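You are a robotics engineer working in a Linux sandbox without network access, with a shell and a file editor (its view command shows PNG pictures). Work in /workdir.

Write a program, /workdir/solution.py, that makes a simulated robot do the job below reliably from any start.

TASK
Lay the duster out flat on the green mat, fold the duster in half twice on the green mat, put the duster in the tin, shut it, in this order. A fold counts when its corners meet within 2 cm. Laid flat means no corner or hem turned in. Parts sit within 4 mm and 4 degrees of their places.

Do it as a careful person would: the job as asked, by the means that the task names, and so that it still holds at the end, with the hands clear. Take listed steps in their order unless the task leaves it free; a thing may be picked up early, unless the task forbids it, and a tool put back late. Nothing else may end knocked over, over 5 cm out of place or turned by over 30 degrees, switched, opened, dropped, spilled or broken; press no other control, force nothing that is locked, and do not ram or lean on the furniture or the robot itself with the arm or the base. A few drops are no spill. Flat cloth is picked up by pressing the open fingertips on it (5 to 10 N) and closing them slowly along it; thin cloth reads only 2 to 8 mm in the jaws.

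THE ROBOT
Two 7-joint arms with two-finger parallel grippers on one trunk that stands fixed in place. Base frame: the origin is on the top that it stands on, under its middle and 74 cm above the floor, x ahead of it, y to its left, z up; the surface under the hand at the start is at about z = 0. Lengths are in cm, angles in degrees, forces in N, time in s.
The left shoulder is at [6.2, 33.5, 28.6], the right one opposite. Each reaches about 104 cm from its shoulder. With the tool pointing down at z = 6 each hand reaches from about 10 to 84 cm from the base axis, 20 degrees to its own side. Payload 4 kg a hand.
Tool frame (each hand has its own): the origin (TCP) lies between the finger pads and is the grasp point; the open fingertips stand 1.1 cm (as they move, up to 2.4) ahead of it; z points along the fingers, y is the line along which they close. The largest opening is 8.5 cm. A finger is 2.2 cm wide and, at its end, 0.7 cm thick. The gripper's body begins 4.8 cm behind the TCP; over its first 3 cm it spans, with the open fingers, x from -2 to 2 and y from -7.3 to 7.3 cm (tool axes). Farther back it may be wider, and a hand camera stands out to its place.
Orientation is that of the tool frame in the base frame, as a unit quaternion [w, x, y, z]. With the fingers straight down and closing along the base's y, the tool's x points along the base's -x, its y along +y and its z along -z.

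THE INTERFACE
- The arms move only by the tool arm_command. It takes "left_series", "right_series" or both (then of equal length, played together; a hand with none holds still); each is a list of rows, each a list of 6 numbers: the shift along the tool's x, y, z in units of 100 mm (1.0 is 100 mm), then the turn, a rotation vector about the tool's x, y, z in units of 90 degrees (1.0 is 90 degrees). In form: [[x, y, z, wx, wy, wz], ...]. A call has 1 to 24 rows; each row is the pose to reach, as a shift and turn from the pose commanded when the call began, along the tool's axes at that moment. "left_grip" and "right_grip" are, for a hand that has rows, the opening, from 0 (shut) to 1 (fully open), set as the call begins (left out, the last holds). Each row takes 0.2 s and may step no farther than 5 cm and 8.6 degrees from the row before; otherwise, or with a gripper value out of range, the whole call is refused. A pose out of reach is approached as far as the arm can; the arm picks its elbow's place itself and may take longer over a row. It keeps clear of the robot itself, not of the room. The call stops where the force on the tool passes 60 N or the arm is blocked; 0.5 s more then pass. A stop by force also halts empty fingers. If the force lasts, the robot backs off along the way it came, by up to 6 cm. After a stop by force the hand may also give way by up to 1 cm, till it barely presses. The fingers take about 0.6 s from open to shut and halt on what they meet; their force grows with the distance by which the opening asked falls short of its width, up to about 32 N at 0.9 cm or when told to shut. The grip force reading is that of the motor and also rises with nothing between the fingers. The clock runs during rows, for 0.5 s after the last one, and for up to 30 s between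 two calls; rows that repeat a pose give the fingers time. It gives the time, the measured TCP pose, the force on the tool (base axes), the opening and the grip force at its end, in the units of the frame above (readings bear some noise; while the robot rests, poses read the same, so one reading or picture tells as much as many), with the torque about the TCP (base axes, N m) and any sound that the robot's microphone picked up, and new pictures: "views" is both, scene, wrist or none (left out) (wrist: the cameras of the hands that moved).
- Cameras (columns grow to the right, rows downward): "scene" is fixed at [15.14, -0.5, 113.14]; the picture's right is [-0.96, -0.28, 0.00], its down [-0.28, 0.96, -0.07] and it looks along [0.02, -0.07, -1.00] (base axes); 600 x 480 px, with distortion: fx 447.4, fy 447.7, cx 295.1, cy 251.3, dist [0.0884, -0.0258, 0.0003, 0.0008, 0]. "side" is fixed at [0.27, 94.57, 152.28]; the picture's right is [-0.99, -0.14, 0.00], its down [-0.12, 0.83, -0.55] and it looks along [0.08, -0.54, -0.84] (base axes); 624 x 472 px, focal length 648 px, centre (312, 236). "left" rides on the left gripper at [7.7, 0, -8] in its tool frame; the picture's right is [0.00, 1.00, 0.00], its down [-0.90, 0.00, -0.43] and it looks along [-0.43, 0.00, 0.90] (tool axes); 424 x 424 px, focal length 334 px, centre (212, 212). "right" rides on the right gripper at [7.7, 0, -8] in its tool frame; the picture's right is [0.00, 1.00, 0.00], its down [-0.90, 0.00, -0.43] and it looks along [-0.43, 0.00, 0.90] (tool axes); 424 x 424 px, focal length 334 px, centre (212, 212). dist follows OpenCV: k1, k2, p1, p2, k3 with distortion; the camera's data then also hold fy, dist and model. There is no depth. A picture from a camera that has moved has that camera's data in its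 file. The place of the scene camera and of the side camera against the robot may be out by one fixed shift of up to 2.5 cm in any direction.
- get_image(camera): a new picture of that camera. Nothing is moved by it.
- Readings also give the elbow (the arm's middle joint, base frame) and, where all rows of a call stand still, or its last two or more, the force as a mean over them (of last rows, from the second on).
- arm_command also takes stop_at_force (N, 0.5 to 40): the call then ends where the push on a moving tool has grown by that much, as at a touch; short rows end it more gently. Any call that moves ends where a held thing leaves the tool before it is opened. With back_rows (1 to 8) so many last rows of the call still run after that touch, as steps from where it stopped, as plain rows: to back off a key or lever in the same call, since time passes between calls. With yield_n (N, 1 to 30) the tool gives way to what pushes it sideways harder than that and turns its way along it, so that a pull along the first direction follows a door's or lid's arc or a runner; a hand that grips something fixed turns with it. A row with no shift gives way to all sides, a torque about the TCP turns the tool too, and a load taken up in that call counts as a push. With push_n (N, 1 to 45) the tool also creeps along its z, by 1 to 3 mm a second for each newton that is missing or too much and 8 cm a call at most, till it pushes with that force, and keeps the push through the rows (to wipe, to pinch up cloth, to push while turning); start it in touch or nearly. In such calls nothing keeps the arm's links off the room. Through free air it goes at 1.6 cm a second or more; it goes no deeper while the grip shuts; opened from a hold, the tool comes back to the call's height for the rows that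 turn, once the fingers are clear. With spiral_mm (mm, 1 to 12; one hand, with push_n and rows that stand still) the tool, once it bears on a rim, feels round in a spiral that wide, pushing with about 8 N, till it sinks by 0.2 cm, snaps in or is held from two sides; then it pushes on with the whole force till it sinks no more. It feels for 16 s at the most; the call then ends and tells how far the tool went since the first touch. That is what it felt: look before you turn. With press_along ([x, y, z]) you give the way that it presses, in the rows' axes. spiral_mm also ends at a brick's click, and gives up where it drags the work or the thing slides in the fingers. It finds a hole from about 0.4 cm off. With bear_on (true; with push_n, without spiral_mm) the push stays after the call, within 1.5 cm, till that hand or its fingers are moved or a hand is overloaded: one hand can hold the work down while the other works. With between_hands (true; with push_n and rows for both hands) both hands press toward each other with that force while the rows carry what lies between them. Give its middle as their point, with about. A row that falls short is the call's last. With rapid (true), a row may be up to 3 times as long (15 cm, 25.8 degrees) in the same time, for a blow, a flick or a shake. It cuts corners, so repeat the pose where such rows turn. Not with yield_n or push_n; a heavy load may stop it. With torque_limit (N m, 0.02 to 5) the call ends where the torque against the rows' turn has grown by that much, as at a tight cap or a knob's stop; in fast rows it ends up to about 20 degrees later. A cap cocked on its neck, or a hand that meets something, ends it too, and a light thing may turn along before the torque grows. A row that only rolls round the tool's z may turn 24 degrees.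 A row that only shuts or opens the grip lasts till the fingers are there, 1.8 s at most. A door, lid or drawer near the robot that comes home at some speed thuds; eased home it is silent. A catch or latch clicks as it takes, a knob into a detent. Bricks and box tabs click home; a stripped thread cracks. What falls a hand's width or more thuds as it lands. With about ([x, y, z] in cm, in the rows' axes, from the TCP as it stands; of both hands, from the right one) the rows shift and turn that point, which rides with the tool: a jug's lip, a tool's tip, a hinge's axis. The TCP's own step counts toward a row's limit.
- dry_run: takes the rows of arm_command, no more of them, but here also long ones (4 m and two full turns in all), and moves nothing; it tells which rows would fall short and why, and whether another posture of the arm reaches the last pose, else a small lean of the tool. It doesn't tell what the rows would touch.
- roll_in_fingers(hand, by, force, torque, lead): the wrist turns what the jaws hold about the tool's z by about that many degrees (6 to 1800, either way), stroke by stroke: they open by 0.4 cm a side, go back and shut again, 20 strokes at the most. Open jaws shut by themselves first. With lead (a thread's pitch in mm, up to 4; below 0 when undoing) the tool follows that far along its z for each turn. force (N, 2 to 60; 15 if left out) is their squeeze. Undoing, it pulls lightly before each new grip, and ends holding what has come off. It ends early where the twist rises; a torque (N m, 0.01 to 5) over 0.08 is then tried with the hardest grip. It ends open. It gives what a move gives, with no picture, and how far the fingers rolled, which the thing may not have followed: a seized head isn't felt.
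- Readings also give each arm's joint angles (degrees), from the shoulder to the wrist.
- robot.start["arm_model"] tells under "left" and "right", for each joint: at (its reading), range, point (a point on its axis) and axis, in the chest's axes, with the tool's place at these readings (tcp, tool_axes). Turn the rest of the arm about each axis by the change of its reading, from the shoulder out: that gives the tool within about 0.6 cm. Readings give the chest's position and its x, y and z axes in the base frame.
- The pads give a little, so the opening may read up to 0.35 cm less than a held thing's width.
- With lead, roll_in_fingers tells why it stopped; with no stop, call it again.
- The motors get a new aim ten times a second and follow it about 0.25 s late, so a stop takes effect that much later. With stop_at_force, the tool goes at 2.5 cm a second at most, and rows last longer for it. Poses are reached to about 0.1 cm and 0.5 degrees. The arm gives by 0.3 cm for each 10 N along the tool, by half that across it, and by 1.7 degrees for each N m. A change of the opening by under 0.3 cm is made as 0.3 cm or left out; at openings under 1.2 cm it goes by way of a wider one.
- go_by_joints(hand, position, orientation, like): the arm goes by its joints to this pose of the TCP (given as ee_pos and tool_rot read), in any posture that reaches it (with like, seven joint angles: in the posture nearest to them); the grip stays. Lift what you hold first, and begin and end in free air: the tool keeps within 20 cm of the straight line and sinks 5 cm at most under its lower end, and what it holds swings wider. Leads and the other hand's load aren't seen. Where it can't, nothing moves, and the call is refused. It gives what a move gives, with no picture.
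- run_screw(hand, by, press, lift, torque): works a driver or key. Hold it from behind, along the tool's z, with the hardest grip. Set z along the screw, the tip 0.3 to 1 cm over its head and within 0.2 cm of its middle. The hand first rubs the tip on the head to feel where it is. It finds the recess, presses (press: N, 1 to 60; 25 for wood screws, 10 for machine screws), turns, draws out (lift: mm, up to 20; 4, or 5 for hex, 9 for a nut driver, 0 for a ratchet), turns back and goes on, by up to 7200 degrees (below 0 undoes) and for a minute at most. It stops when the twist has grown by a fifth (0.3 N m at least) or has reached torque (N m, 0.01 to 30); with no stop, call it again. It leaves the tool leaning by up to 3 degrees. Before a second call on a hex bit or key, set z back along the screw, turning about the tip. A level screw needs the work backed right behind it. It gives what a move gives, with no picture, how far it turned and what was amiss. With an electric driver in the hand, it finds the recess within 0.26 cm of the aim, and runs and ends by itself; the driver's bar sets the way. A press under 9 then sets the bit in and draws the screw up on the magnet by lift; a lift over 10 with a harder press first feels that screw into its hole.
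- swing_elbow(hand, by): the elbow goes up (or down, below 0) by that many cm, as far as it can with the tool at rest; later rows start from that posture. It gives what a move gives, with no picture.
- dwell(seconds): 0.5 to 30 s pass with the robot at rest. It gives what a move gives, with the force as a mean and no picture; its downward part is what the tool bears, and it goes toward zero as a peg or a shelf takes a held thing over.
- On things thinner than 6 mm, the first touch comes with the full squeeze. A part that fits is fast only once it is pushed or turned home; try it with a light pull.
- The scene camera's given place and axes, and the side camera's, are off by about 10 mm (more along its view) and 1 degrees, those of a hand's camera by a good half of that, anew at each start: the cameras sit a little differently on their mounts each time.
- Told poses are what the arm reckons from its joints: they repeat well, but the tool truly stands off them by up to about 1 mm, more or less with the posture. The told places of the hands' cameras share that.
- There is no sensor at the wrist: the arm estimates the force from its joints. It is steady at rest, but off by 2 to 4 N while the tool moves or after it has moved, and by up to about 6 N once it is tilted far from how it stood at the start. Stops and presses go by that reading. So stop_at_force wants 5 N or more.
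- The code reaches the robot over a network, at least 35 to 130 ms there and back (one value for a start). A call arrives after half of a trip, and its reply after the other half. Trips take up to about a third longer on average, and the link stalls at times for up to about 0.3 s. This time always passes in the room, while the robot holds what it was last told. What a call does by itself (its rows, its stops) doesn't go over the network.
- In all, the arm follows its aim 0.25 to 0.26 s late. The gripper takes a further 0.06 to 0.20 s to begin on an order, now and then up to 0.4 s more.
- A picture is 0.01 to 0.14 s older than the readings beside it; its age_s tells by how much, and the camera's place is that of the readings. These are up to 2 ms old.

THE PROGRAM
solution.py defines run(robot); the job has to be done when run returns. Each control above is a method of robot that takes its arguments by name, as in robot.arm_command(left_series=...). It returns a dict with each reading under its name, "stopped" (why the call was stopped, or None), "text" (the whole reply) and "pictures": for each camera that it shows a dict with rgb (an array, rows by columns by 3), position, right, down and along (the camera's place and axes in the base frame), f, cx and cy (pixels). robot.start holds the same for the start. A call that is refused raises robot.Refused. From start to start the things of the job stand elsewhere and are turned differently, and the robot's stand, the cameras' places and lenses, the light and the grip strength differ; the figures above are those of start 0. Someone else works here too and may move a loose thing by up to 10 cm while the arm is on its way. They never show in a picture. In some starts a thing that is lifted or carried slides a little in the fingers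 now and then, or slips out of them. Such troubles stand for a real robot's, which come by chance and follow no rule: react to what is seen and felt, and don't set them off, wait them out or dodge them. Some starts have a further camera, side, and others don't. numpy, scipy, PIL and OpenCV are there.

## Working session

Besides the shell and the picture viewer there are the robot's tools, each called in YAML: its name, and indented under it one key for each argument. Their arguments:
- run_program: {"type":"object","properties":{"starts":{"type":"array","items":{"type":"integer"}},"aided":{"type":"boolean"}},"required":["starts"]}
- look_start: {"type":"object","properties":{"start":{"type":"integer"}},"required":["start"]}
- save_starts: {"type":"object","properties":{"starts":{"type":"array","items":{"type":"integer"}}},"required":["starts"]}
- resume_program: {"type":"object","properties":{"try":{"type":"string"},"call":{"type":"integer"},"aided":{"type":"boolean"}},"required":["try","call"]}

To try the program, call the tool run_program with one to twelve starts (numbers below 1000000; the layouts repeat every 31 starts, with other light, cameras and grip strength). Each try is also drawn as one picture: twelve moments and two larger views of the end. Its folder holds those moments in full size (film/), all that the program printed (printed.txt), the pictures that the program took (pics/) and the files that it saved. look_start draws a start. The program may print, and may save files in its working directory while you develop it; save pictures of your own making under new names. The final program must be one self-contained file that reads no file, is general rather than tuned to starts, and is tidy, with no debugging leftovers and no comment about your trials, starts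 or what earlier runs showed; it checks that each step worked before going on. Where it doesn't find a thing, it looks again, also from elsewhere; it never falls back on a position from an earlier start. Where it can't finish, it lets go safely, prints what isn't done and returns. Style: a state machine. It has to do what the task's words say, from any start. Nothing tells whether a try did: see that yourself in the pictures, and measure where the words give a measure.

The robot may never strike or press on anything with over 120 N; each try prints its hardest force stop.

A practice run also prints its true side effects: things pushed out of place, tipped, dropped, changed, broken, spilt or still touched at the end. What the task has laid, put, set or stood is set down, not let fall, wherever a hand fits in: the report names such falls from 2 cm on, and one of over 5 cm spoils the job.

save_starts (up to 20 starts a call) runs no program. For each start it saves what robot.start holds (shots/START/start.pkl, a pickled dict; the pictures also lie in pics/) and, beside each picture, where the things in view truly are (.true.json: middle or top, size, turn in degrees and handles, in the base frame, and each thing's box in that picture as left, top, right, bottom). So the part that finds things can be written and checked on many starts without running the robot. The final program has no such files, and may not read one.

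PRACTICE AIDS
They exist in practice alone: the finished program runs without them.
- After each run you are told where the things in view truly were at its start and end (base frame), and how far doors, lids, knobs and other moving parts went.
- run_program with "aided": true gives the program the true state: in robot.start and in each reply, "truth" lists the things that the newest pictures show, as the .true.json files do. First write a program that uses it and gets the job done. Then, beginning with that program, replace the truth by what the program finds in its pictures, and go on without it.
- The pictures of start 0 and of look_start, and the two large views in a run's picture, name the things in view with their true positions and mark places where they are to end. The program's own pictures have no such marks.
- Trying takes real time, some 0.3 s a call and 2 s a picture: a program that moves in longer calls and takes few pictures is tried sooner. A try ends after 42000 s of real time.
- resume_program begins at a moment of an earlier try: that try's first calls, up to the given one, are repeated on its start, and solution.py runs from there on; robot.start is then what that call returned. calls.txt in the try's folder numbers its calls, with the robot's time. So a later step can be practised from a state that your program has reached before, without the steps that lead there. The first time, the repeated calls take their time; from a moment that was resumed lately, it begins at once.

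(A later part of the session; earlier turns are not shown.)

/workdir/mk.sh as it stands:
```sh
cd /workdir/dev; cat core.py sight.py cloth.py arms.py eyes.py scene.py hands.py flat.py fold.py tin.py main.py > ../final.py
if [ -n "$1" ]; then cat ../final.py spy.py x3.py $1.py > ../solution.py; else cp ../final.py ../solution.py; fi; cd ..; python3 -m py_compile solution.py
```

```bash
cd /workdir; cat dev/hands.py
```

```text
# ---------------------------------------------------------------- taking hold of cloth

# How far in from the edge the fingers stand, their opening and push, by how much the ridge that they gather is
# turned from the inward direction, and how far along that ridge they are set off. Two fingers on the cloth gather
# its top layer alone; to gather all, one stands on the mat beside it, lower by the layers' thickness. The hand may be
# turned by up to the leeway where it lacks room.
Pinch = namedtuple("Pinch", "depth opening push askew aside layers leeway", defaults=[0, 0.0, 0.0, 24])
ON_TOP = Pinch(3.0, 3.6, 7.5)
AT_HEM = Pinch(2.0, 3.6, 7.5)
AT_CORNER = Pinch(1.7, 4.0, 7.0, 45, 3.7, leeway=10)
AT_CREASE = Pinch(1.1, 3.6, 7.5, 90, 0.0, 0.25)
AT_PACKET = Pinch(1.7, 5.7, 10.0, 90, 0.0, 0.6)
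PRESSING = Pinch(4.0, 0.6, 5.0, leeway=66)
LEANS = np.array([pose((0, 0), 0, 0, lean, toward) for lean in (12, 26) for toward in range(0, 360, 45)] + [0 * UP])
# The hand that takes an edge by its faces: how far it reaches in, its opening, its tilt about the edge, its lean along
# it, and its roll while it goes in under the raised corner.
SCOOP_DEPTH, SCOOP_OPENING, SCOOP_TILT, SCOOP_LEAN, SCOOP_ROLL = 3.5, 7.0, -45.0, 15.0, 32.0
SCOOP_ENTRY = 4.8
COMB_SLOTS, COMB_WAY = (0.7, 0.5, 0.38), 3.0
# The hand that raises the corner: how far from the crease it pinches, and how it turns and leans to make way.
RAISE_ASIDE, RAISE_TURN, RAISE_LEAN = 0.9, -25.0, np.array([34.0, -14.0])
# Its distance from the edge and from the crease, its height, and the share of that turn and lean.
RAISE_PATH = ((2.8, 1.1, 2.5, 0.3), (3.3, 1.5, 4.3, 0.65), (4.0, 2.0, 6.0, 1))
LOWER_PATH = ((3.3, 1.6, 4.6, 1), (2.8, 1.1, 2.6, 1))
LEAVE_PATH = ((5, 0.5, 5.5, 1), (9, -1, 12, 0.7))


def edge_on(place, z, inward, opening, tilt, roll=0.0):
    """The pose of the right hand, tilted about an edge, that has its outer fingertip at a place and height."""
    along, way = np.r_[unit(inward - 90), 0], np.r_[unit(inward), 0]
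    turns = Rot.from_rotvec([-tilt * along, SCOOP_LEAN * way, roll * UP[:3]], degrees=True)
    side, across, body = (turns[0] * turns[1] * turns[2]).apply([along, way, UP[:3]])
    drawn_back = FINGER_LINK - np.sqrt(FINGER_LINK**2 - max(opening / 2 - FINGER, 0)**2)
    middle = np.r_[place, z] + opening / 2 * across - drawn_back * body
    p = pose(middle, middle[2], 0, np.degrees(np.arccos(body[2])), heading(body))
    p[3] = heading(lean_matrix(p[None])[0].T @ side)
    return unwound("right", p)


class Hands:
    """The ways in which a hand takes, carries and lets go of cloth."""

    def __init__(self, arms, eyes, scene):
        self.arms, self.eyes, self.scene = arms, eyes, scene
        self.wary = True

    def options(self, hand, tip, pinch, later=()):
        """Poses with both fingertips level for a pinch at a tip, the best first, and their costs.

        later holds the (place, turn) pairs that the hand is to go on to.
        """
        axis = tip.inward + pinch.askew
        spot = tip.place + pinch.depth * unit(tip.inward) + pinch.aside * unit(axis)
        twists = np.linspace(-pinch.leeway, pinch.leeway, 5 if pinch.leeway > 10 else 3)
        side, twist, lean = np.array(list(product((0, 180), twists, range(-22, 33, 6)))).T
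        heights = 0.3 + self.scene.support(spot) + 1.1 * np.sin(np.radians(abs(lean)))
        poses = unwound(hand, [pose(spot, z, axis + s + t, l, axis + t) for z, s, t, l in zip(heights, side, twist, lean)])
        room = np.minimum(room_for(hand, poses, self.arms.boxes), room_for(hand, poses + 9 * UP, self.arms.boxes) + 1)
        cost = (twist / max(pinch.leeway, 24))**2 + (lean / 14)**2 + (pinch.aside > 0) * (np.minimum(lean, 0) / 6)**2
        cost = cost + 2 * np.maximum(1.5 - room, 0)**2
        for (xy, turn), yaw in product(later, np.unique(poses[:, 3])):
            ends = pose(xy, 2.5, yaw + turn) + LEANS
            cramped = max(2 - room_for(hand, ends, self.arms.boxes).max(), 0)
            cost[poses[:, 3] == yaw] += (roll_excess(hand, xy, yaw + turn) / 8)**2 + cramped**2 / 2
        return poses[cost.argsort()], np.sort(cost)

    def nearer_hand(self, tip, pinch, later, rather):
        """The hand that can best work alone at a tip, its pose there and the cost of that."""
        best = {hand: [column[0] for column in self.options(hand, tip, pinch, later)] for hand in HANDS}
        hand = min(HANDS, key=lambda h: best[h][1] + 2 * (h != rather))
        return hand, *best[hand]

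    def hover(self, hand, p, opening):
        """Takes the hand over pose p, with its camera nearly above the fingertips' place, and looks."""
        over = np.array([p + pose(-back * unit(p[3]), 11, 0) for back in (5, 2.5, 0)])
        room = room_for(hand, over, self.arms.boxes, self.arms.balls(OTHER[hand]))
        self.arms.travel(hand, over[np.minimum(room, 1.5).argmax()], grip={hand: opening})
        return Outline([self.eyes.snap(hand, close=True)], p[:2], 9)

    def compare(self, close, outline):
        """Gives a step up if the duster has been moved since it was planned, but not twice running."""
        self.wary = not (self.wary and close.differs(outline))
        if not self.wary:
            raise Trouble("the duster is not where it was")

    def take(self, hand, p, tip, pinch, outline):
        """Looks again at a tip of the outline and pinches the cloth there."""
        for attempt in range(3):
            close = self.hover(hand, p, pinch.opening)
            again = close.tip_near(tip.place, 2.5) if tip.quality > 0 else None
            if again is not None:
                p = p + pose(again.place - tip.place, 0, 0)
                tip = again
            elif attempt == 0 and not self.arms.holds(OTHER[hand]):
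                self.compare(close, outline)
            if self.arms.pinch(hand, p, pinch.opening, pinch.push + attempt):
                return
            self.back_off(hand, p, tip.inward, pinch.opening)
            p, pinch = p + pose(0.8 * unit(tip.inward), 0, 0), pinch._replace(opening=pinch.opening + 0.5)
        raise Trouble("the duster does not come into the fingers")

    def take_layers(self, hand, inside, inward, pinch, outline):
        """Pinches all layers at a fold, which lies straight outward from a place inside the outline."""
        def upon(seen):
            rim = seen.farthest(inward + 180).place if inside is None else seen.rim_toward(inside, inward + 180)
            spot = rim + pinch.depth * unit(inward)
            tilt = np.degrees(pinch.layers / (pinch.opening + FINGER))
            return unwound(hand, pose(spot, 0.5, inward - 90, tilt, inward + 180))

        p = upon(outline)
        for attempt in range(4):
            close = self.hover(hand, p, pinch.opening)
            if attempt == 0:
                self.compare(close, outline)
            p = upon(close) if close.area > 20 else p
            if self.arms.pinch(hand, p, pinch.opening, pinch.push, inward) and self.arms.width(hand) > 0.7 * pinch.layers - 0.13:
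                return
            self.back_off(hand, p, inward, pinch.opening)
            pinch = pinch._replace(depth=pinch.depth + 0.1, opening=pinch.opening + 0.2)
        raise Trouble("the duster does not come into the fingers")

    def back_off(self, hand, p, inward, opening):
        """Lets go after a pinch at pose p, stroking outward what it has pushed in."""
        self.arms.hold([hand], 2, grip={hand: opening})
        self.arms.move({hand: [p + UP, p + pose(-2 * unit(inward), 1, 0), p + 6 * UP]}, step=1.5)

    def scoop(self, outline, shape, aside):
        """Takes all layers at a shape's near edge by their faces, so far aside of its crease; gives the edge's place.

        The left hand raises the crease's corner. The right goes in beneath it and slides along under the edge.
        """
        def reaching(aside, depth, z=1.3, opening=SCOOP_OPENING, tilt=SCOOP_TILT, roll=0):
            return edge_on(corner + depth * way + aside * side, z, shape.yaw, opening, tilt, roll)

        def raising(path):
            return [np.r_[corner + depth * way + aside * side, z, yaw + share * RAISE_TURN, share * RAISE_LEAN @ shape.axes()]
                    for depth, aside, z, share in path]

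        def close(*widths):
            for width in widths:
                arms.play({"right": np.tile(reaching(aside, SCOOP_DEPTH, opening=max(width, 0.3)), (3, 1))}, grip={"right": width})

        arms, (way, side) = self.arms, shape.axes()
        edge = outline.rim_toward(shape.at(0, aside - FOLDED / 2), shape.yaw + 180)
        corner, entry = edge - aside * side, [(-13, 9, -12), (-4, 2.5, -38), (-1.5, 1.3, SCOOP_TILT), (SCOOP_DEPTH, 1.3, SCOOP_TILT)]
        entry = [reaching(SCOOP_ENTRY, depth, z, tilt=tilt, roll=SCOOP_ROLL) for depth, z, tilt in entry]
        arms.travel("right", entry[0], grip={"right": SCOOP_OPENING})
        self.take_layers("left", corner + 6 * way + RAISE_ASIDE * side, shape.yaw, AT_CREASE, outline)
        yaw = arms.where("left")[3]
        self.make_sure(arms.move({"left": raising(RAISE_PATH)}, step=1.0, turn=4), "left")
        under = (arms.move({"right": entry[1:3]}, step=2.0, stop_at_force=15)
                 and arms.move({"right": entry[3]}, step=1.0, stop_at_force=15))
        slide = [reaching((aside + SCOOP_ENTRY) / 2, SCOOP_DEPTH, roll=SCOOP_ROLL / 2), reaching(aside, SCOOP_DEPTH)]
        arms.move({"left": raising(LOWER_PATH), "right": slide if under else entry[0]}, step=0.8, turn=4)
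        if under:
            close(4.5, 2.5, 1.2)
            for slot in COMB_SLOTS:
                close(slot)
                arms.move({"right": reaching(aside + COMB_WAY, SCOOP_DEPTH, opening=slot)}, step=0.6, stop_at_force=8)
                arms.play({"right": np.tile(arms.where("right"), (2, 1))}, grip={"right": 1.3})
                arms.move({"right": reaching(aside, SCOOP_DEPTH, opening=1.3)}, step=1.2)
        arms.hold(["left"], 2, grip={"left": 2.4})
        arms.move({"left": raising(LEAVE_PATH)})
        if under:
            close(0)
        self.scene.park("left")
        if not arms.holds("right") or arms.width("right") < 0.15:
            if under:
                close(2.5)
                arms.move({"right": [reaching(aside, depth, z, 2.5, tilt) for depth, z, tilt in ((-1, 1.5, -42), (-3, 5, -30), (-3, 11, 0))]}, step=1.2)
            raise Trouble("the duster's edge does not come between the fingers")
        return edge

    def make_sure(self, arrived, *hands):
        """Makes sure that hands which carry the duster have arrived and still hold it."""
        if not all(self.arms.holds(hand) for hand in hands):
            raise Trouble("the duster slipped out of the fingers")
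        if not arrived:
            raise Trouble("the hands were stopped on their way")

    def carry(self, routes, step=2.5, **options):
        self.make_sure(self.arms.glide(routes, fixed_end=False, step=step, **options), *routes)

    def lift(self, *hands):
        self.arms.glide({hand: self.arms.where(hand) + 10 * UP for hand in hands}, fixed_end=False)


class Pair:
    """Both hands holding the duster, on a line that runs from the right hand to the left."""

    def __init__(self, hands, tips, pinches, later):
        """Plans the grips; later holds, by hand, the (place, turn) pairs that it is to go on to."""
        self.hands, self.arms, self.tips, self.pinches = hands, hands.arms, tips, pinches
        self.along = nearest(heading(tips["left"].place - tips["right"].place), 45)
        (lefts, left_cost), (rights, right_cost) = (hands.options(h, tips[h], pinches[h], later[h]) for h in HANDS)
        i, k, apart = np.indices((10, 10, 3)).reshape(3, -1) * [[1], [1], [12]]
        leaning = rights[k] + np.outer(apart, pose((0, 0), 0, 0, 1, self.along + 180))
        gaps = [ball_gap(arm_balls("left", lefts[i] + z * UP), arm_balls("right", leaning)) for z in (0, 9)]
        cramped = np.maximum(1.5 - np.min(gaps + [room_for("right", leaning, self.arms.boxes) + 1], axis=0), 0)
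        cost = left_cost[i] + right_cost[k] + 2 * cramped**2 + (apart / 16)**2
        best = cost.argmin()
        self.cost, self.apart, self.poses = cost[best], apart[best], {"left": lefts[i[best]], "right": rights[k[best]]}

    def take(self, outline):
        arms = self.arms
        self.hands.scene.park("left")
        self.hands.take("right", self.poses["right"], self.tips["right"], self.pinches["right"], outline)
        self.hands.carry({"right": arms.where("right") + pose((0, 0), 0.4, 0, self.apart, self.along + 180)})
        self.hands.take("left", self.poses["left"], self.tips["left"], self.pinches["left"], outline)
        left, right = (arms.where(hand) for hand in HANDS)
        self.middle, self.span = (left + right)[:2] / 2, dist(left[:2], right[:2])
        self.along = nearest(heading((left - right)[:2]), self.along)
        self.yaws = {"left": left[3] - self.along, "right": right[3] - self.along}
        self.apart = np.clip(1.5 * (20 - self.span), 0, 16)

    def routes(self, stops):
        """Poses for stops of (middle, height, heading of the line, lean to its left)."""
        return {hand: [pose(middle + side * self.span / 2 * unit(along), z, along + self.yaws[hand], lean, along + 90)
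                       + pose((0, 0), 0, 0, side * self.apart, along) for middle, z, along, lean in stops]
                for hand, side in (("left", 1), ("right", -1))}

    def go(self, stops, **options):
        self.hands.carry(self.routes(stops), **options)
        self.middle, _, self.along, _ = stops[-1]

    def stretch(self, most):
        """Draws the hands apart till the cloth between them is taut."""
        goal = self.arms.where("left") + pose((most - self.span) * unit(self.along), 0, 0)
        self.arms.move({"left": goal}, step=0.35, stop_at_force=5)
        self.span = dist(*(self.arms.where(hand)[:2] for hand in HANDS))
        self.apart = np.clip(1.5 * (20 - self.span), 0, 16)

    def release(self, ahead=0.0):
        """Opens the fingers a little, strokes the freed edge down to the line's left and lifts the hands."""
        self.arms.hold(HANDS, 3, grip=dict.fromkeys(HANDS, 2.3))
        if ahead:
            way = unit(self.along + 90)
            self.arms.glide({hand: [self.arms.where(hand) * (1 - UP) + pose(d * way, z, 0) for d, z in ((1.5, 1.0), (ahead, 0.7))]
                             for hand in HANDS}, fixed_end=False, step=1.2)
        self.hands.lift(*HANDS)
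```

```bash
cd /workdir; sh mk.sh s10; for n in 0 2; do V=2 python3 dev/fake.py $n 24.7 15 0 14 27.8 2>&1 | grep -v " -[01]\.[0-9] \[('r', \[[34]" | cut -c1-200 | head -50; echo ------; done
```

```text
STATE find_things 0 0
STATE make_room 22 31.4
26 2 0.1 [('r', [38, -2, 5, 54, 0, 0], 0.1, 30)]
STATE fold_twice 31 45.2
49 5 0.4 [('r', [25, 7, 3, 38, 17, -44], 3.9, 11)]
50 0 0.4 [('l', [30, 5, 6, -25, 14, 34], 7.2, 11), ('r', [25, 7, 3, 35, 17, -44], 3.9, 10)]
55 4 0.4 [('r', [20, 5, 2, 6, 17, -44], 2.2, -1)]
56 0 0.4 [('r', [20, 5, 2, 6, 17, -44], 2.2, -1)]
56 1 0.4 [('r', [20, 5, 2, 6, 17, -44], 2.2, -1)]
59 4 0.4 [('r', [20, 5, 1, 6, 17, -44], 2.2, -1)]
60 0 0.4 [('r', [20, 5, 1, 6, 17, -44], 2.2, -1)]
60 1 0.4 [('r', [20, 5, 1, 6, 17, -44], 2.2, -1)]
63 4 0.4 [('r', [20, 5, 1, 6, 17, -44], 2.1, -1)]
64 0 0.4 [('r', [20, 5, 1, 6, 17, -44], 2.1, -1)]
64 1 0.4 [('r', [20, 5, 1, 6, 17, -44], 2.1, -1)]
STATE check_folds 75 113.4
STATE put_back 95 145.4
99 2 0.1 [('r', [44, -12, 5, 54, 0, 0], 0.1, 29)]
STATE stow 104 160.0
sim 199 cpu 23
------
STATE find_things 0 0
STATE make_room 22 31.4
26 2 0.1 [('r', [34, -15, 5, 111, 0, 0], 0.1, 14)]
STATE fold_twice 31 44.8
49 5 0.4 [('r', [25, 7, 3, 38, 17, -44], 3.9, 11)]
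50 0 0.4 [('l', [30, 5, 6, -25, 14, 34], 7.2, 11), ('r', [25, 7, 3, 35, 17, -44], 3.9, 10)]
55 4 0.4 [('r', [20, 5, 2, 6, 17, -44], 2.2, -1)]
56 0 0.4 [('r', [20, 5, 2, 6, 17, -44], 2.2, -1)]
56 1 0.4 [('r', [20, 5, 2, 6, 17, -44], 2.2, -1)]
59 4 0.4 [('r', [20, 5, 1, 6, 17, -44], 2.2, -1)]
60 0 0.4 [('r', [20, 5, 1, 6, 17, -44], 2.2, -1)]
60 1 0.4 [('r', [20, 5, 1, 6, 17, -44], 2.2, -1)]
63 4 0.4 [('r', [20, 5, 1, 6, 17, -44], 2.1, -1)]
64 0 0.4 [('r', [20, 5, 1, 6, 17, -44], 2.1, -1)]
64 1 0.4 [('r', [20, 5, 1, 6, 17, -44], 2.1, -1)]
STATE check_folds 75 113.2
STATE put_back 95 145.2
99 2 0.1 [('r', [43, -11, 5, 21, 0, 0], 0.1, 28)]
STATE stow 104 159.4
sim 200 cpu 23
------
```

```bash
cd /workdir; cat dev/main.py dev/fold.py dev/tin.py
```

```text
# ---------------------------------------------------------------- the job

MOST_STEPS = 48
LEFT_TO_DO = {"find_things": 0, "make_room": 0, "spread": 0, "fold_once": 1, "fold_twice": 1, "check_folds": 1,
              "put_back": 2, "stow": 2, "check_tin": 2, "shut": 3, "check_lid": 3}
STEPS = ("laying the duster flat on the mat", "folding it twice", "putting it in the tin", "shutting the tin")


class Job:
    """The state machine. Each state looks whether the step before it has worked, acts, and names the next."""

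    def __init__(self, robot):
        self.robot, self.arms = robot, Arms(robot)
        self.eyes = Eyes(robot, self.arms)
        self.scene = Scene(self.arms, self.eyes)
        self.hands = Hands(self.arms, self.eyes, self.scene)
        self.spreader = Spreader(self.hands)
        self.tin_moves = self.drags = self.lays = self.tugs = self.rubs = self.idle = self.troubles = 0
        self.least_flaw = np.inf
        self.flat = self.tin_home = None
        self.pressed_home = False

    def run(self):
        state = "find_things"
        for _ in range(MOST_STEPS):
            try:
                state, self.troubles = getattr(self, state)(), 0
            except (Trouble, self.robot.Refused) as trouble:
                print(f"{state}: {trouble}")
                self.troubles += 1
                self.let_go()
                state = "spread" if state == "fold_once" else state
            if state == "done":
                return
        print("Not done:", ", ".join(STEPS[LEFT_TO_DO[state]:]))

    def let_go(self):
        """Sets down whatever the hands still hold and takes them clear."""
        arms = self.arms
        try:
            for hand in HANDS:
                if not arms.holds(hand):
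                    arms.hold([hand], 1, grip={hand: max(arms.width(hand), 2.5)})
                    if arms.where(hand)[2] < 8:
                        self.hands.lift(hand)
            holding = [hand for hand in HANDS if arms.holds(hand)]
            if len(holding) == 1 and arms.where(holding[0])[2] > 8 and arms.width(holding[0]) < 2:
                self.scene.park(OTHER[holding[0]])
                self.spreader.trail(holding[0], self.scene.mat.yaw - 105, hanging=True)
            elif holding:
                arms.move({hand: arms.where(hand) * (1 - UP) + 1.5 * UP for hand in holding}, step=0.5, stop_at_force=5)
                arms.hold(holding, 2, grip={hand: arms.width(hand) + 2.2 for hand in holding})
                self.hands.lift(*holding)
        except (Trouble, self.robot.Refused):
            arms.hold(HANDS, 2, grip=dict.fromkeys(HANDS, 4.0))
        self.scene.mind(*(box for box in (self.scene.tin, self.scene.lid) if box))

    def start_over(self):
        self.least_flaw, self.tugs, self.lays = np.inf, 0, self.lays + 2
        return "make_room"

    def shift_tin(self, zones, worth):
        """Moves the tin out of some zones, as near its own place as they allow; False if it may stay."""
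        scene = self.scene
        scene.measure(scene.tin)
        self.tin_home = self.tin_home or Rect(scene.tin.centre, scene.tin.yaw, TIN_SIDE)
        goal, gain = free_place(scene.tin, self.tin_home, scene.lid, zones)
        self.tin_moves = self.tin_moves + 1 if gain > worth and self.tin_moves < 3 else 0
        if self.tin_moves:
            move_tin(self.arms, scene, goal)
        return self.tin_moves > 0

    def find_things(self):
        self.arms.set_posture("right", PARK["right"])
        self.scene.find_mat()
        self.scene.find_boxes()
        return "make_room"

    def make_room(self):
        mat = self.scene.mat
        zones = [Rect(mat.at(5, -2), mat.yaw, mat.size + [10, 12]), Rect(mat.at(0, -30), mat.yaw, (28, 24))]
        return "make_room" if self.shift_tin(zones, 12) else "spread"

    def spread(self):
        spreader, mat, outline = self.spreader, self.scene.mat, self.scene.find_duster()
        sheet = outline.fit((SIDE, SIDE))
        tips = outline.corner_tips(sheet)
        share, (slack, bulge) = outline.share(sheet), outline.flaws(tips)
        flaw = max(slack, 1.4 * bulge, 40 * (0.985 - share))
        self.idle = self.idle + 1 if flaw > self.least_flaw - 0.15 else 0
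        self.least_flaw, self.tugs = min(flaw, self.least_flaw), self.tugs + 1
        placed = spare(sheet, mat) > -0.4 - 0.15 * self.tugs
        allowed = 3.2 if self.idle >= 3 else min(1.0 + 0.15 * (self.lays + self.tugs) + 1.0 * (not placed), 3.2)
        blunt = [tip for tip in tips if 0 < tip.quality < 0.55]
        if flaw < 2.5 and blunt and self.rubs < 2:
            self.rubs += 1
            spreader.rub_out(outline, min(blunt, key=lambda tip: tip.quality))
            return "spread"
        if flaw < allowed and placed:
            self.flat = outline, tips
            return "fold_once"
        if flaw < allowed and self.tugs < 12:
            self.least_flaw = np.inf
            spreader.place(outline, sheet, tips)
        elif flaw < 7.5 and bulge < 2.9 and self.idle < (3 if flaw < 3.2 else 2) and self.tugs < 10:
            spreader.smooth(outline, sheet, tips, self.idle + self.troubles)
        else:
            self.least_flaw, self.tugs = np.inf, 0
            heaped = outline.centre[1] < mat.centre[1] - 22 or self.scene.tin.outside(outline.centre) < 0
            pair = None if heaped else spreader.plan_lay(outline, self.lays > 0 and share < 0.62, self.troubles)
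            if pair:
                self.lays += 1
                spreader.lay(outline, pair)
            else:
                self.drags += 1
                spreader.drag(outline, self.drags - 1)
        return "spread"

    def fold_once(self):
        self.tugs = 0
        fold_sheet(self.hands, *self.flat)
        return "fold_twice"

    def folded_shape(self, outline, length):
        """The rectangle that the duster fills when folded to a length, or None where its corners do not meet."""
        shape = outline.fit((FOLDED, length))
        short, over = outline.misfit(shape)
        return shape if short < 2.2 and over < 1.5 else None

    def fold_twice(self):
        mat, outline = self.scene.mat, self.scene.find_duster()
        strip = outline.fit((SIDE, FOLDED)).facing(mat.yaw + 90)
        short, over = outline.misfit(strip)
        if strip.size[0] < SIDE or mat.outside(strip.corners()).max() > 2.5 or over > 2 or short > 5.5 - self.tugs:
            return self.start_over()
        if short > 1.6 + self.tugs / 2:
            self.tugs += 1
            straighten_strip(self.spreader, outline, strip)
            return "fold_twice"
        fold_strip(self.hands, outline, strip)
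        return "check_folds"

    def check_folds(self):
        return "put_back" if self.folded_shape(self.scene.find_duster(), FOLDED) else self.start_over()

    def put_back(self):
        return "put_back" if self.shift_tin([Rect(self.scene.duster, self.scene.mat.yaw, FOLDED + 3)], 3) else "stow"

    def stow(self):
        outline = self.scene.find_duster()
        packet = self.folded_shape(outline, FOLDED)
        if packet is None:
            return self.start_over()
        stow_packet(self.hands, outline, packet.facing(self.scene.mat.yaw - 90))
        return "check_tin"

    def check_tin(self):
        sight = self.scene.measure(self.scene.tin)
        return "shut" if lies_in_tin(sight, self.scene.tin) else self.start_over()

    def shut(self):
        self.scene.measure(self.scene.lid)
        self.pressed_home = put_lid_on(self.arms, self.scene)
        return "check_lid"

    def check_lid(self):
        tin, lid, knob = self.scene.tin, self.scene.lid, self.scene.find_knob()
        if self.pressed_home and dist(knob, tin.centre) < 1.2:
            return "done"
        self.pressed_home = False
        if tin.outside(knob) < TIN_SIDE / np.sqrt(2) and dist(knob, lid.centre) > 3:
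            take_lid_off(self.arms, self.scene, knob)
            return "check_lid"
        lid.centre = knob
        return "check_tin"


def run(robot):
    Job(robot).run()


# ---------------------------------------------------------------- folding

# Distance before the end, height and lean of the hands while they lay the hanging halves down.
DRAPE_PATH = ((19.7, 15, 15), (18.4, 12.9, 15), (14.4, 11.7, 15), (10, 9.4, 17), (5, 5.3, 21), (0, 1.0, 25))
# Where the hands end that, against the mat's middle.
DRAPE_END = np.array([15.0, -1.9])
# Share of the way, height as a share of it, and tilt of the hand that takes one end of the strip over to the other.
FLIP_PATH = ((0.03, 0.12, -39), (0.18, 0.3, -25), (0.5, 0.41, -5), (0.75, 0.35, 8), (0.95, 0.2, 12), (1, 0.05, 13))
# Distance, height and tilt of the open hand that then strokes the end down and leaves.
FLIP_STROKE = ((-0.5, 2.0, 8), (1.0, 1.7, 2), (3.8, 1.5, 0), (3.8, 5, 0), (0, 12, 0))
# How far from the crease that hand holds the end, and how far short of the other end it lets go.
FLIP_ASIDE, FLIP_SHORT = 9.0, 4.8


def fold_sheet(hands, outline, tips):
    """Lifts the duster along its middle line, turns it by a quarter and lays the hanging halves down together."""
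    mat = hands.scene.mat
    corners = np.array([tip.place for tip in tips])
    near, *_, far = sorted((corners + np.roll(corners, 1, 0)) / 2, key=lambda middle: middle @ unit(mat.yaw))
    along = heading(far - near)
    near, far = (outline.rim_toward((near + far) / 2, along + turn) for turn in (180, 0))
    later = {hand: [(mat.at(*DRAPE_END + [0, side * SIDE / 2]), mat.yaw + 90 - along)] for hand, side in zip(HANDS, (1, -1))}
    pair = Pair(hands, {"right": Tip(near, along, 0), "left": Tip(far, along + 180, 0)}, dict.fromkeys(HANDS, AT_HEM), later)
    pair.take(outline)
    pair.go([(pair.middle, 15, pair.along, 0), (mat.at(*DRAPE_END - [9, 0]), 15, mat.yaw + 50, -5)])
    pair.go([(mat.at(*DRAPE_END - [before, 0]), z, mat.yaw + 90, -lean) for before, z, lean in DRAPE_PATH], step=2.0)
    pair.release()
    hands.scene.duster = mat.at(*DRAPE_END - [5, 0])


def straighten_strip(spreader, outline, strip):
    """Draws out the end of the strip's crease that falls shortest."""
    ends = [(outline.farthest(strip.yaw + turn).place, strip.at(*strip.size * [side, -1] / 2), strip.yaw + turn + 180)
            for side, turn in ((1, -45), (-1, -135))]
    place, corner, inward = max(ends, key=lambda end: dist(*end[:2]))
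    spreader.tug(outline, Tip(place, inward, 0), corner - place, curl=0.5)


def fold_strip(hands, outline, strip):
    """Takes the right end of the once folded duster over onto its left end."""
    arms, way = hands.arms, strip.yaw
    near = hands.scoop(outline, strip, FLIP_ASIDE)
    start, end = near + SCOOP_DEPTH * unit(way), outline.rim_toward(near + FOLDED * unit(way), way) - FLIP_SHORT * unit(way)
    route = [edge_on(start + share * (end - start), 1.1 + z * dist(start, end), way, 0.3, tilt) for share, z, tilt in FLIP_PATH]
    hands.make_sure(arms.move({"right": route}, step=1.5, turn=5), "right")
    arms.hold(["right"], 3, grip={"right": 3.4})
    arms.move({"right": [edge_on(end + d * unit(way), z, way, 3.4, tilt) for d, z, tilt in FLIP_STROKE]}, step=1.2)
    hands.scene.duster = strip.centre + SIDE / 4 * unit(way)


# ---------------------------------------------------------------- the tin

# Distance before the end, height and lean of the hand while it draws the hanging packet in over the tin's rim.
STOW_PATH = ((19, 19, 0), (18.5, 15, 0), (13, 13.5, 0), (8, 10, 0), (3, 5.8, -6), (0, 3, -14), (0, 1.6, -16))
KNOB_GRIP = 1.7
SEATED = 4.3


def free_place(tin, home, lid, zones):
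    """The place nearest to home where the tin is out of some zones, and how much better it is than its own."""
    def overlap(box, other):
        return max(1 - min(other.outside(box.rim()).min(), box.outside(other.corners()).min()), 0)

    def cost(box):
        between = Rect((box.centre + tin.centre) / 2, (box.yaw + tin.yaw) / 2, TIN_SIDE)
        return (dist(box.centre, home.centre) + abs(box.yaw - yaw) / 6
                + 12 * sum(overlap(box, zone) for zone in zones)
                + 200 * (sum(overlap(box, solid) for solid in (lid, *ROOM[:2])) + overlap(between, lid)))

    yaw = nearest(home.yaw, tin.yaw, 90)
    shifts = product(range(-6, 25, 2), range(-26, 9, 2), (0, nearest(zones[0].yaw - yaw, 0, 90)))
    best = min((Rect(home.centre + [x, y], yaw + turn, TIN_SIDE, TIN_HEIGHT) for x, y, turn in shifts), key=cost)
    return best, cost(tin) - cost(best)


def move_tin(arms, scene, goal):
    """Takes the tin by a wall and sets it down at goal."""
    hand, tin = "right", scene.tin
    turn, reach = goal.yaw - tin.yaw, (TIN_SIDE - TIN_WALL) / 2
    out = tin.yaw + np.repeat([0, 90, 180, 270], 2)
    poses = unwound(hand, [pose(tin.centre + reach * unit(a), 2.2, a + side) for a, side in zip(out, [90, -90] * 4)])
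    ends = np.array([turned(p, goal.centre + reach * unit(a + turn), turn) for a, p in zip(out, poses)])
    room = np.minimum(room_for(hand, poses, ROOM), room_for(hand, ends, ROOM))
    best = (np.minimum(room, 5) - abs(poses[:, 3] - arms.where(hand)[3]) / 200).argmax()
    p, end = poses[best], ends[best]
    arms.travel(hand, p + 5 * UP, grip={hand: 3.6})
    if arms.move({hand: p}, step=1.0, stop_at_force=8):
        arms.hold([hand], 2, grip={hand: 0})
    if arms.holds(hand):
        arms.move({hand: [p + 1.2 * UP, end + 1.2 * UP]}, step=1.5, turn=5)
        arms.touch(hand, arms.where(hand) - 1.6 * UP, 6)
        tin.centre, tin.yaw = goal.centre + (arms.where(hand) - end)[:2], goal.yaw
    arms.hold([hand], 2, grip={hand: 3.0})
    arms.move({hand: arms.where(hand) + 9 * UP})


def take_packet(hands, outline, packet):
    """Pinches the folded duster at the middle of its second fold; gives how much of it that takes up."""
    hands.scene.park("left")
    hands.take_layers("right", packet.centre, packet.yaw + 180, AT_PACKET, outline)
    return AT_PACKET.depth + AT_PACKET.opening / 2


def stow_packet(hands, outline, packet):
    """Lifts the folded duster by its second fold and draws it into the tin."""
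    def route(way):
        end = tin.centre + last * unit(way)
        return [pose(end - before * unit(way), z, way + grip, lean, way) for before, z, lean in STOW_PATH]

    scene, arms, tin, hand = hands.scene, hands.arms, hands.scene.tin, "right"
    last = min(FOLDED / 2 + 0.7 - take_packet(hands, outline, packet), 4.2)
    p = arms.where(hand)
    grip = nearest(90, p[3] - packet.yaw, 180)
    hands.carry({hand: [pose(p[:2] - back * unit(packet.yaw), z, p[3]) + [0, 0, 0, 0, *(share * p[4:])]
                        for back, z, share in ((1, 5, 0.7), (3, 11, 0.3), (3, 19, 0))]})
    scene.mind(scene.lid)
    scene.duster = tin.centre
    way = min(nearest(tin.yaw + np.arange(0, 360, 90), packet.yaw),
              key=lambda way: ((way - packet.yaw) / 120)**2 + max(3 - room_for(hand, route(way), arms.boxes).min(), 0))
    for _ in range(3):
        way, aim = nearest(tin.yaw, way, 90), tin.centre
        hands.carry({hand: pose(aim - 4 * unit(way), 19, way + grip)})
        if scene.follow(tin, [hands.eyes.snap(hand)]) > 0.2 and dist(tin.centre, aim) < 2:
            break
    way = nearest(tin.yaw, way, 90)
    hands.carry({hand: route(way)[:2]})
    hands.carry({hand: route(way)[2:]}, step=1.2, stop_at_force=12)
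    arms.move({hand: [arms.where(hand) + pose(1.2 * unit(way), 0.3, 0)] * 3}, grip={hand: arms.width(hand) + 2.4})
    hands.lift(hand)
    scene.mind(tin, scene.lid)


def lies_in_tin(sight, tin):
    """Whether the duster is seen inside the tin, with nothing of it on or over the rim."""
    chart = Chart([sight], "yellow", tin.centre, 16, 0.15, z=TIN_HEIGHT, blue_hides=False)
    depth = tin.outside(chart.xy[chart.mask])
    inside, over = ((depth < -TIN_WALL).sum() * chart.cell**2, (depth > -TIN_WALL / 2).sum() * chart.cell**2)
    return inside > 80 and over < 0.6


def take_knob(arms, scene, knob, above, yaws, goal, turn=0.0):
    """Comes down on the lid's knob from a height and grips it, with the hand that has most room up to goal."""
    yaws, leans = np.array(list(product(yaws, range(-20, 21, 5)))).T
    heights = KNOB_GRIP + 1.1 * np.sin(np.radians(abs(leans)))
    plans = []
    for hand in HANDS:
        poses = unwound(hand, [pose(knob, z, yaw, lean, yaw) for z, yaw, lean in zip(heights, yaws, leans)])
        ends = np.array([turned(p, goal, turn) for p in poses]) + SEATED * UP
        room = np.min([room_for(hand, q, ROOM) for q in (poses, (poses + ends) / 2, ends)], axis=0)
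        cost = (2 * np.maximum(2 - room, 0)**2 + (leans / 10)**2 + 3 * (hand == "left")
                + abs(poses[:, 3] - arms.where(hand)[3]) / 200)
        plans.append((cost.min(), hand, poses[cost.argmin()]))
    _, hand, p = min(plans, key=lambda plan: plan[0])
    scene.park(OTHER[hand])
    arms.travel(hand, p + above * UP, grip={hand: 5.6})
    if arms.touch(hand, p, 7):
        arms.move({hand: arms.where(hand) + 0.4 * UP})
    arms.hold([hand], 2, grip={hand: 0})
    if arms.width(hand) < 2:
        leave_knob(arms, hand)
        raise Trouble("the lid's knob does not come into the fingers")
    return hand


def leave_knob(arms, hand):
    arms.hold([hand], 2, grip={hand: 5.6})
    arms.move({hand: arms.where(hand) + 8 * UP})


def set_lid_down(arms, hand, place, turn=0.0):
    """Takes the lid, if it is still held, to a free place and sets it down there."""
    lifted = arms.where(hand) * (1 - UP) + max(arms.where(hand)[2] + 1.5, KNOB_GRIP + SEATED + 3) * UP
    over = turned(lifted, place, turn)
    if arms.holds(hand) and arms.move({hand: [lifted, over]}, step=2.5, turn=5):
        arms.touch(hand, over * (1 - UP) + (KNOB_GRIP - 1.2) * UP, 9)


def put_lid_on(arms, scene):
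    """Takes the lid by its knob and presses it onto the tin; True if it went home, else it is taken back."""
    tin, lid = scene.tin, scene.lid
    turn = nearest(tin.yaw - lid.yaw, 0, 90)
    hand = take_knob(arms, scene, lid.centre, 4, range(0, 360, 15), tin.centre, turn)
    start = arms.where(hand)
    seat = turned(start, tin.centre, turn) + SEATED * UP
    carried = arms.move({hand: [start + (SEATED + 1.8) * UP, seat + 1.8 * UP]}, step=2.5, turn=5)
    zero = np.clip(arms.force(hand)[2], -4, 4)
    home = carried and arms.touch(hand, seat - 0.9 * UP, 6) and abs(arms.where(hand)[2] - seat[2]) < 0.25
    if home:
        arms.press(hand, [arms.where(hand)] * 3, zero + 10)
    else:
        set_lid_down(arms, hand, lid.centre, -turn)
    leave_knob(arms, hand)
    return home


def take_lid_off(arms, scene, knob):
    """Takes a lid that lies askew on the tin, or leans on it, back to where it lay before."""
    tin = scene.tin
    slope = heading([tin.outside(knob + step) - tin.outside(knob - step) for step in np.eye(2)])
    hand = take_knob(arms, scene, knob, 9, slope + np.add.outer([0, 180], [-15, 0, 15]).ravel(), scene.lid.centre)
    set_lid_down(arms, hand, scene.lid.centre)
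    leave_knob(arms, hand)
```

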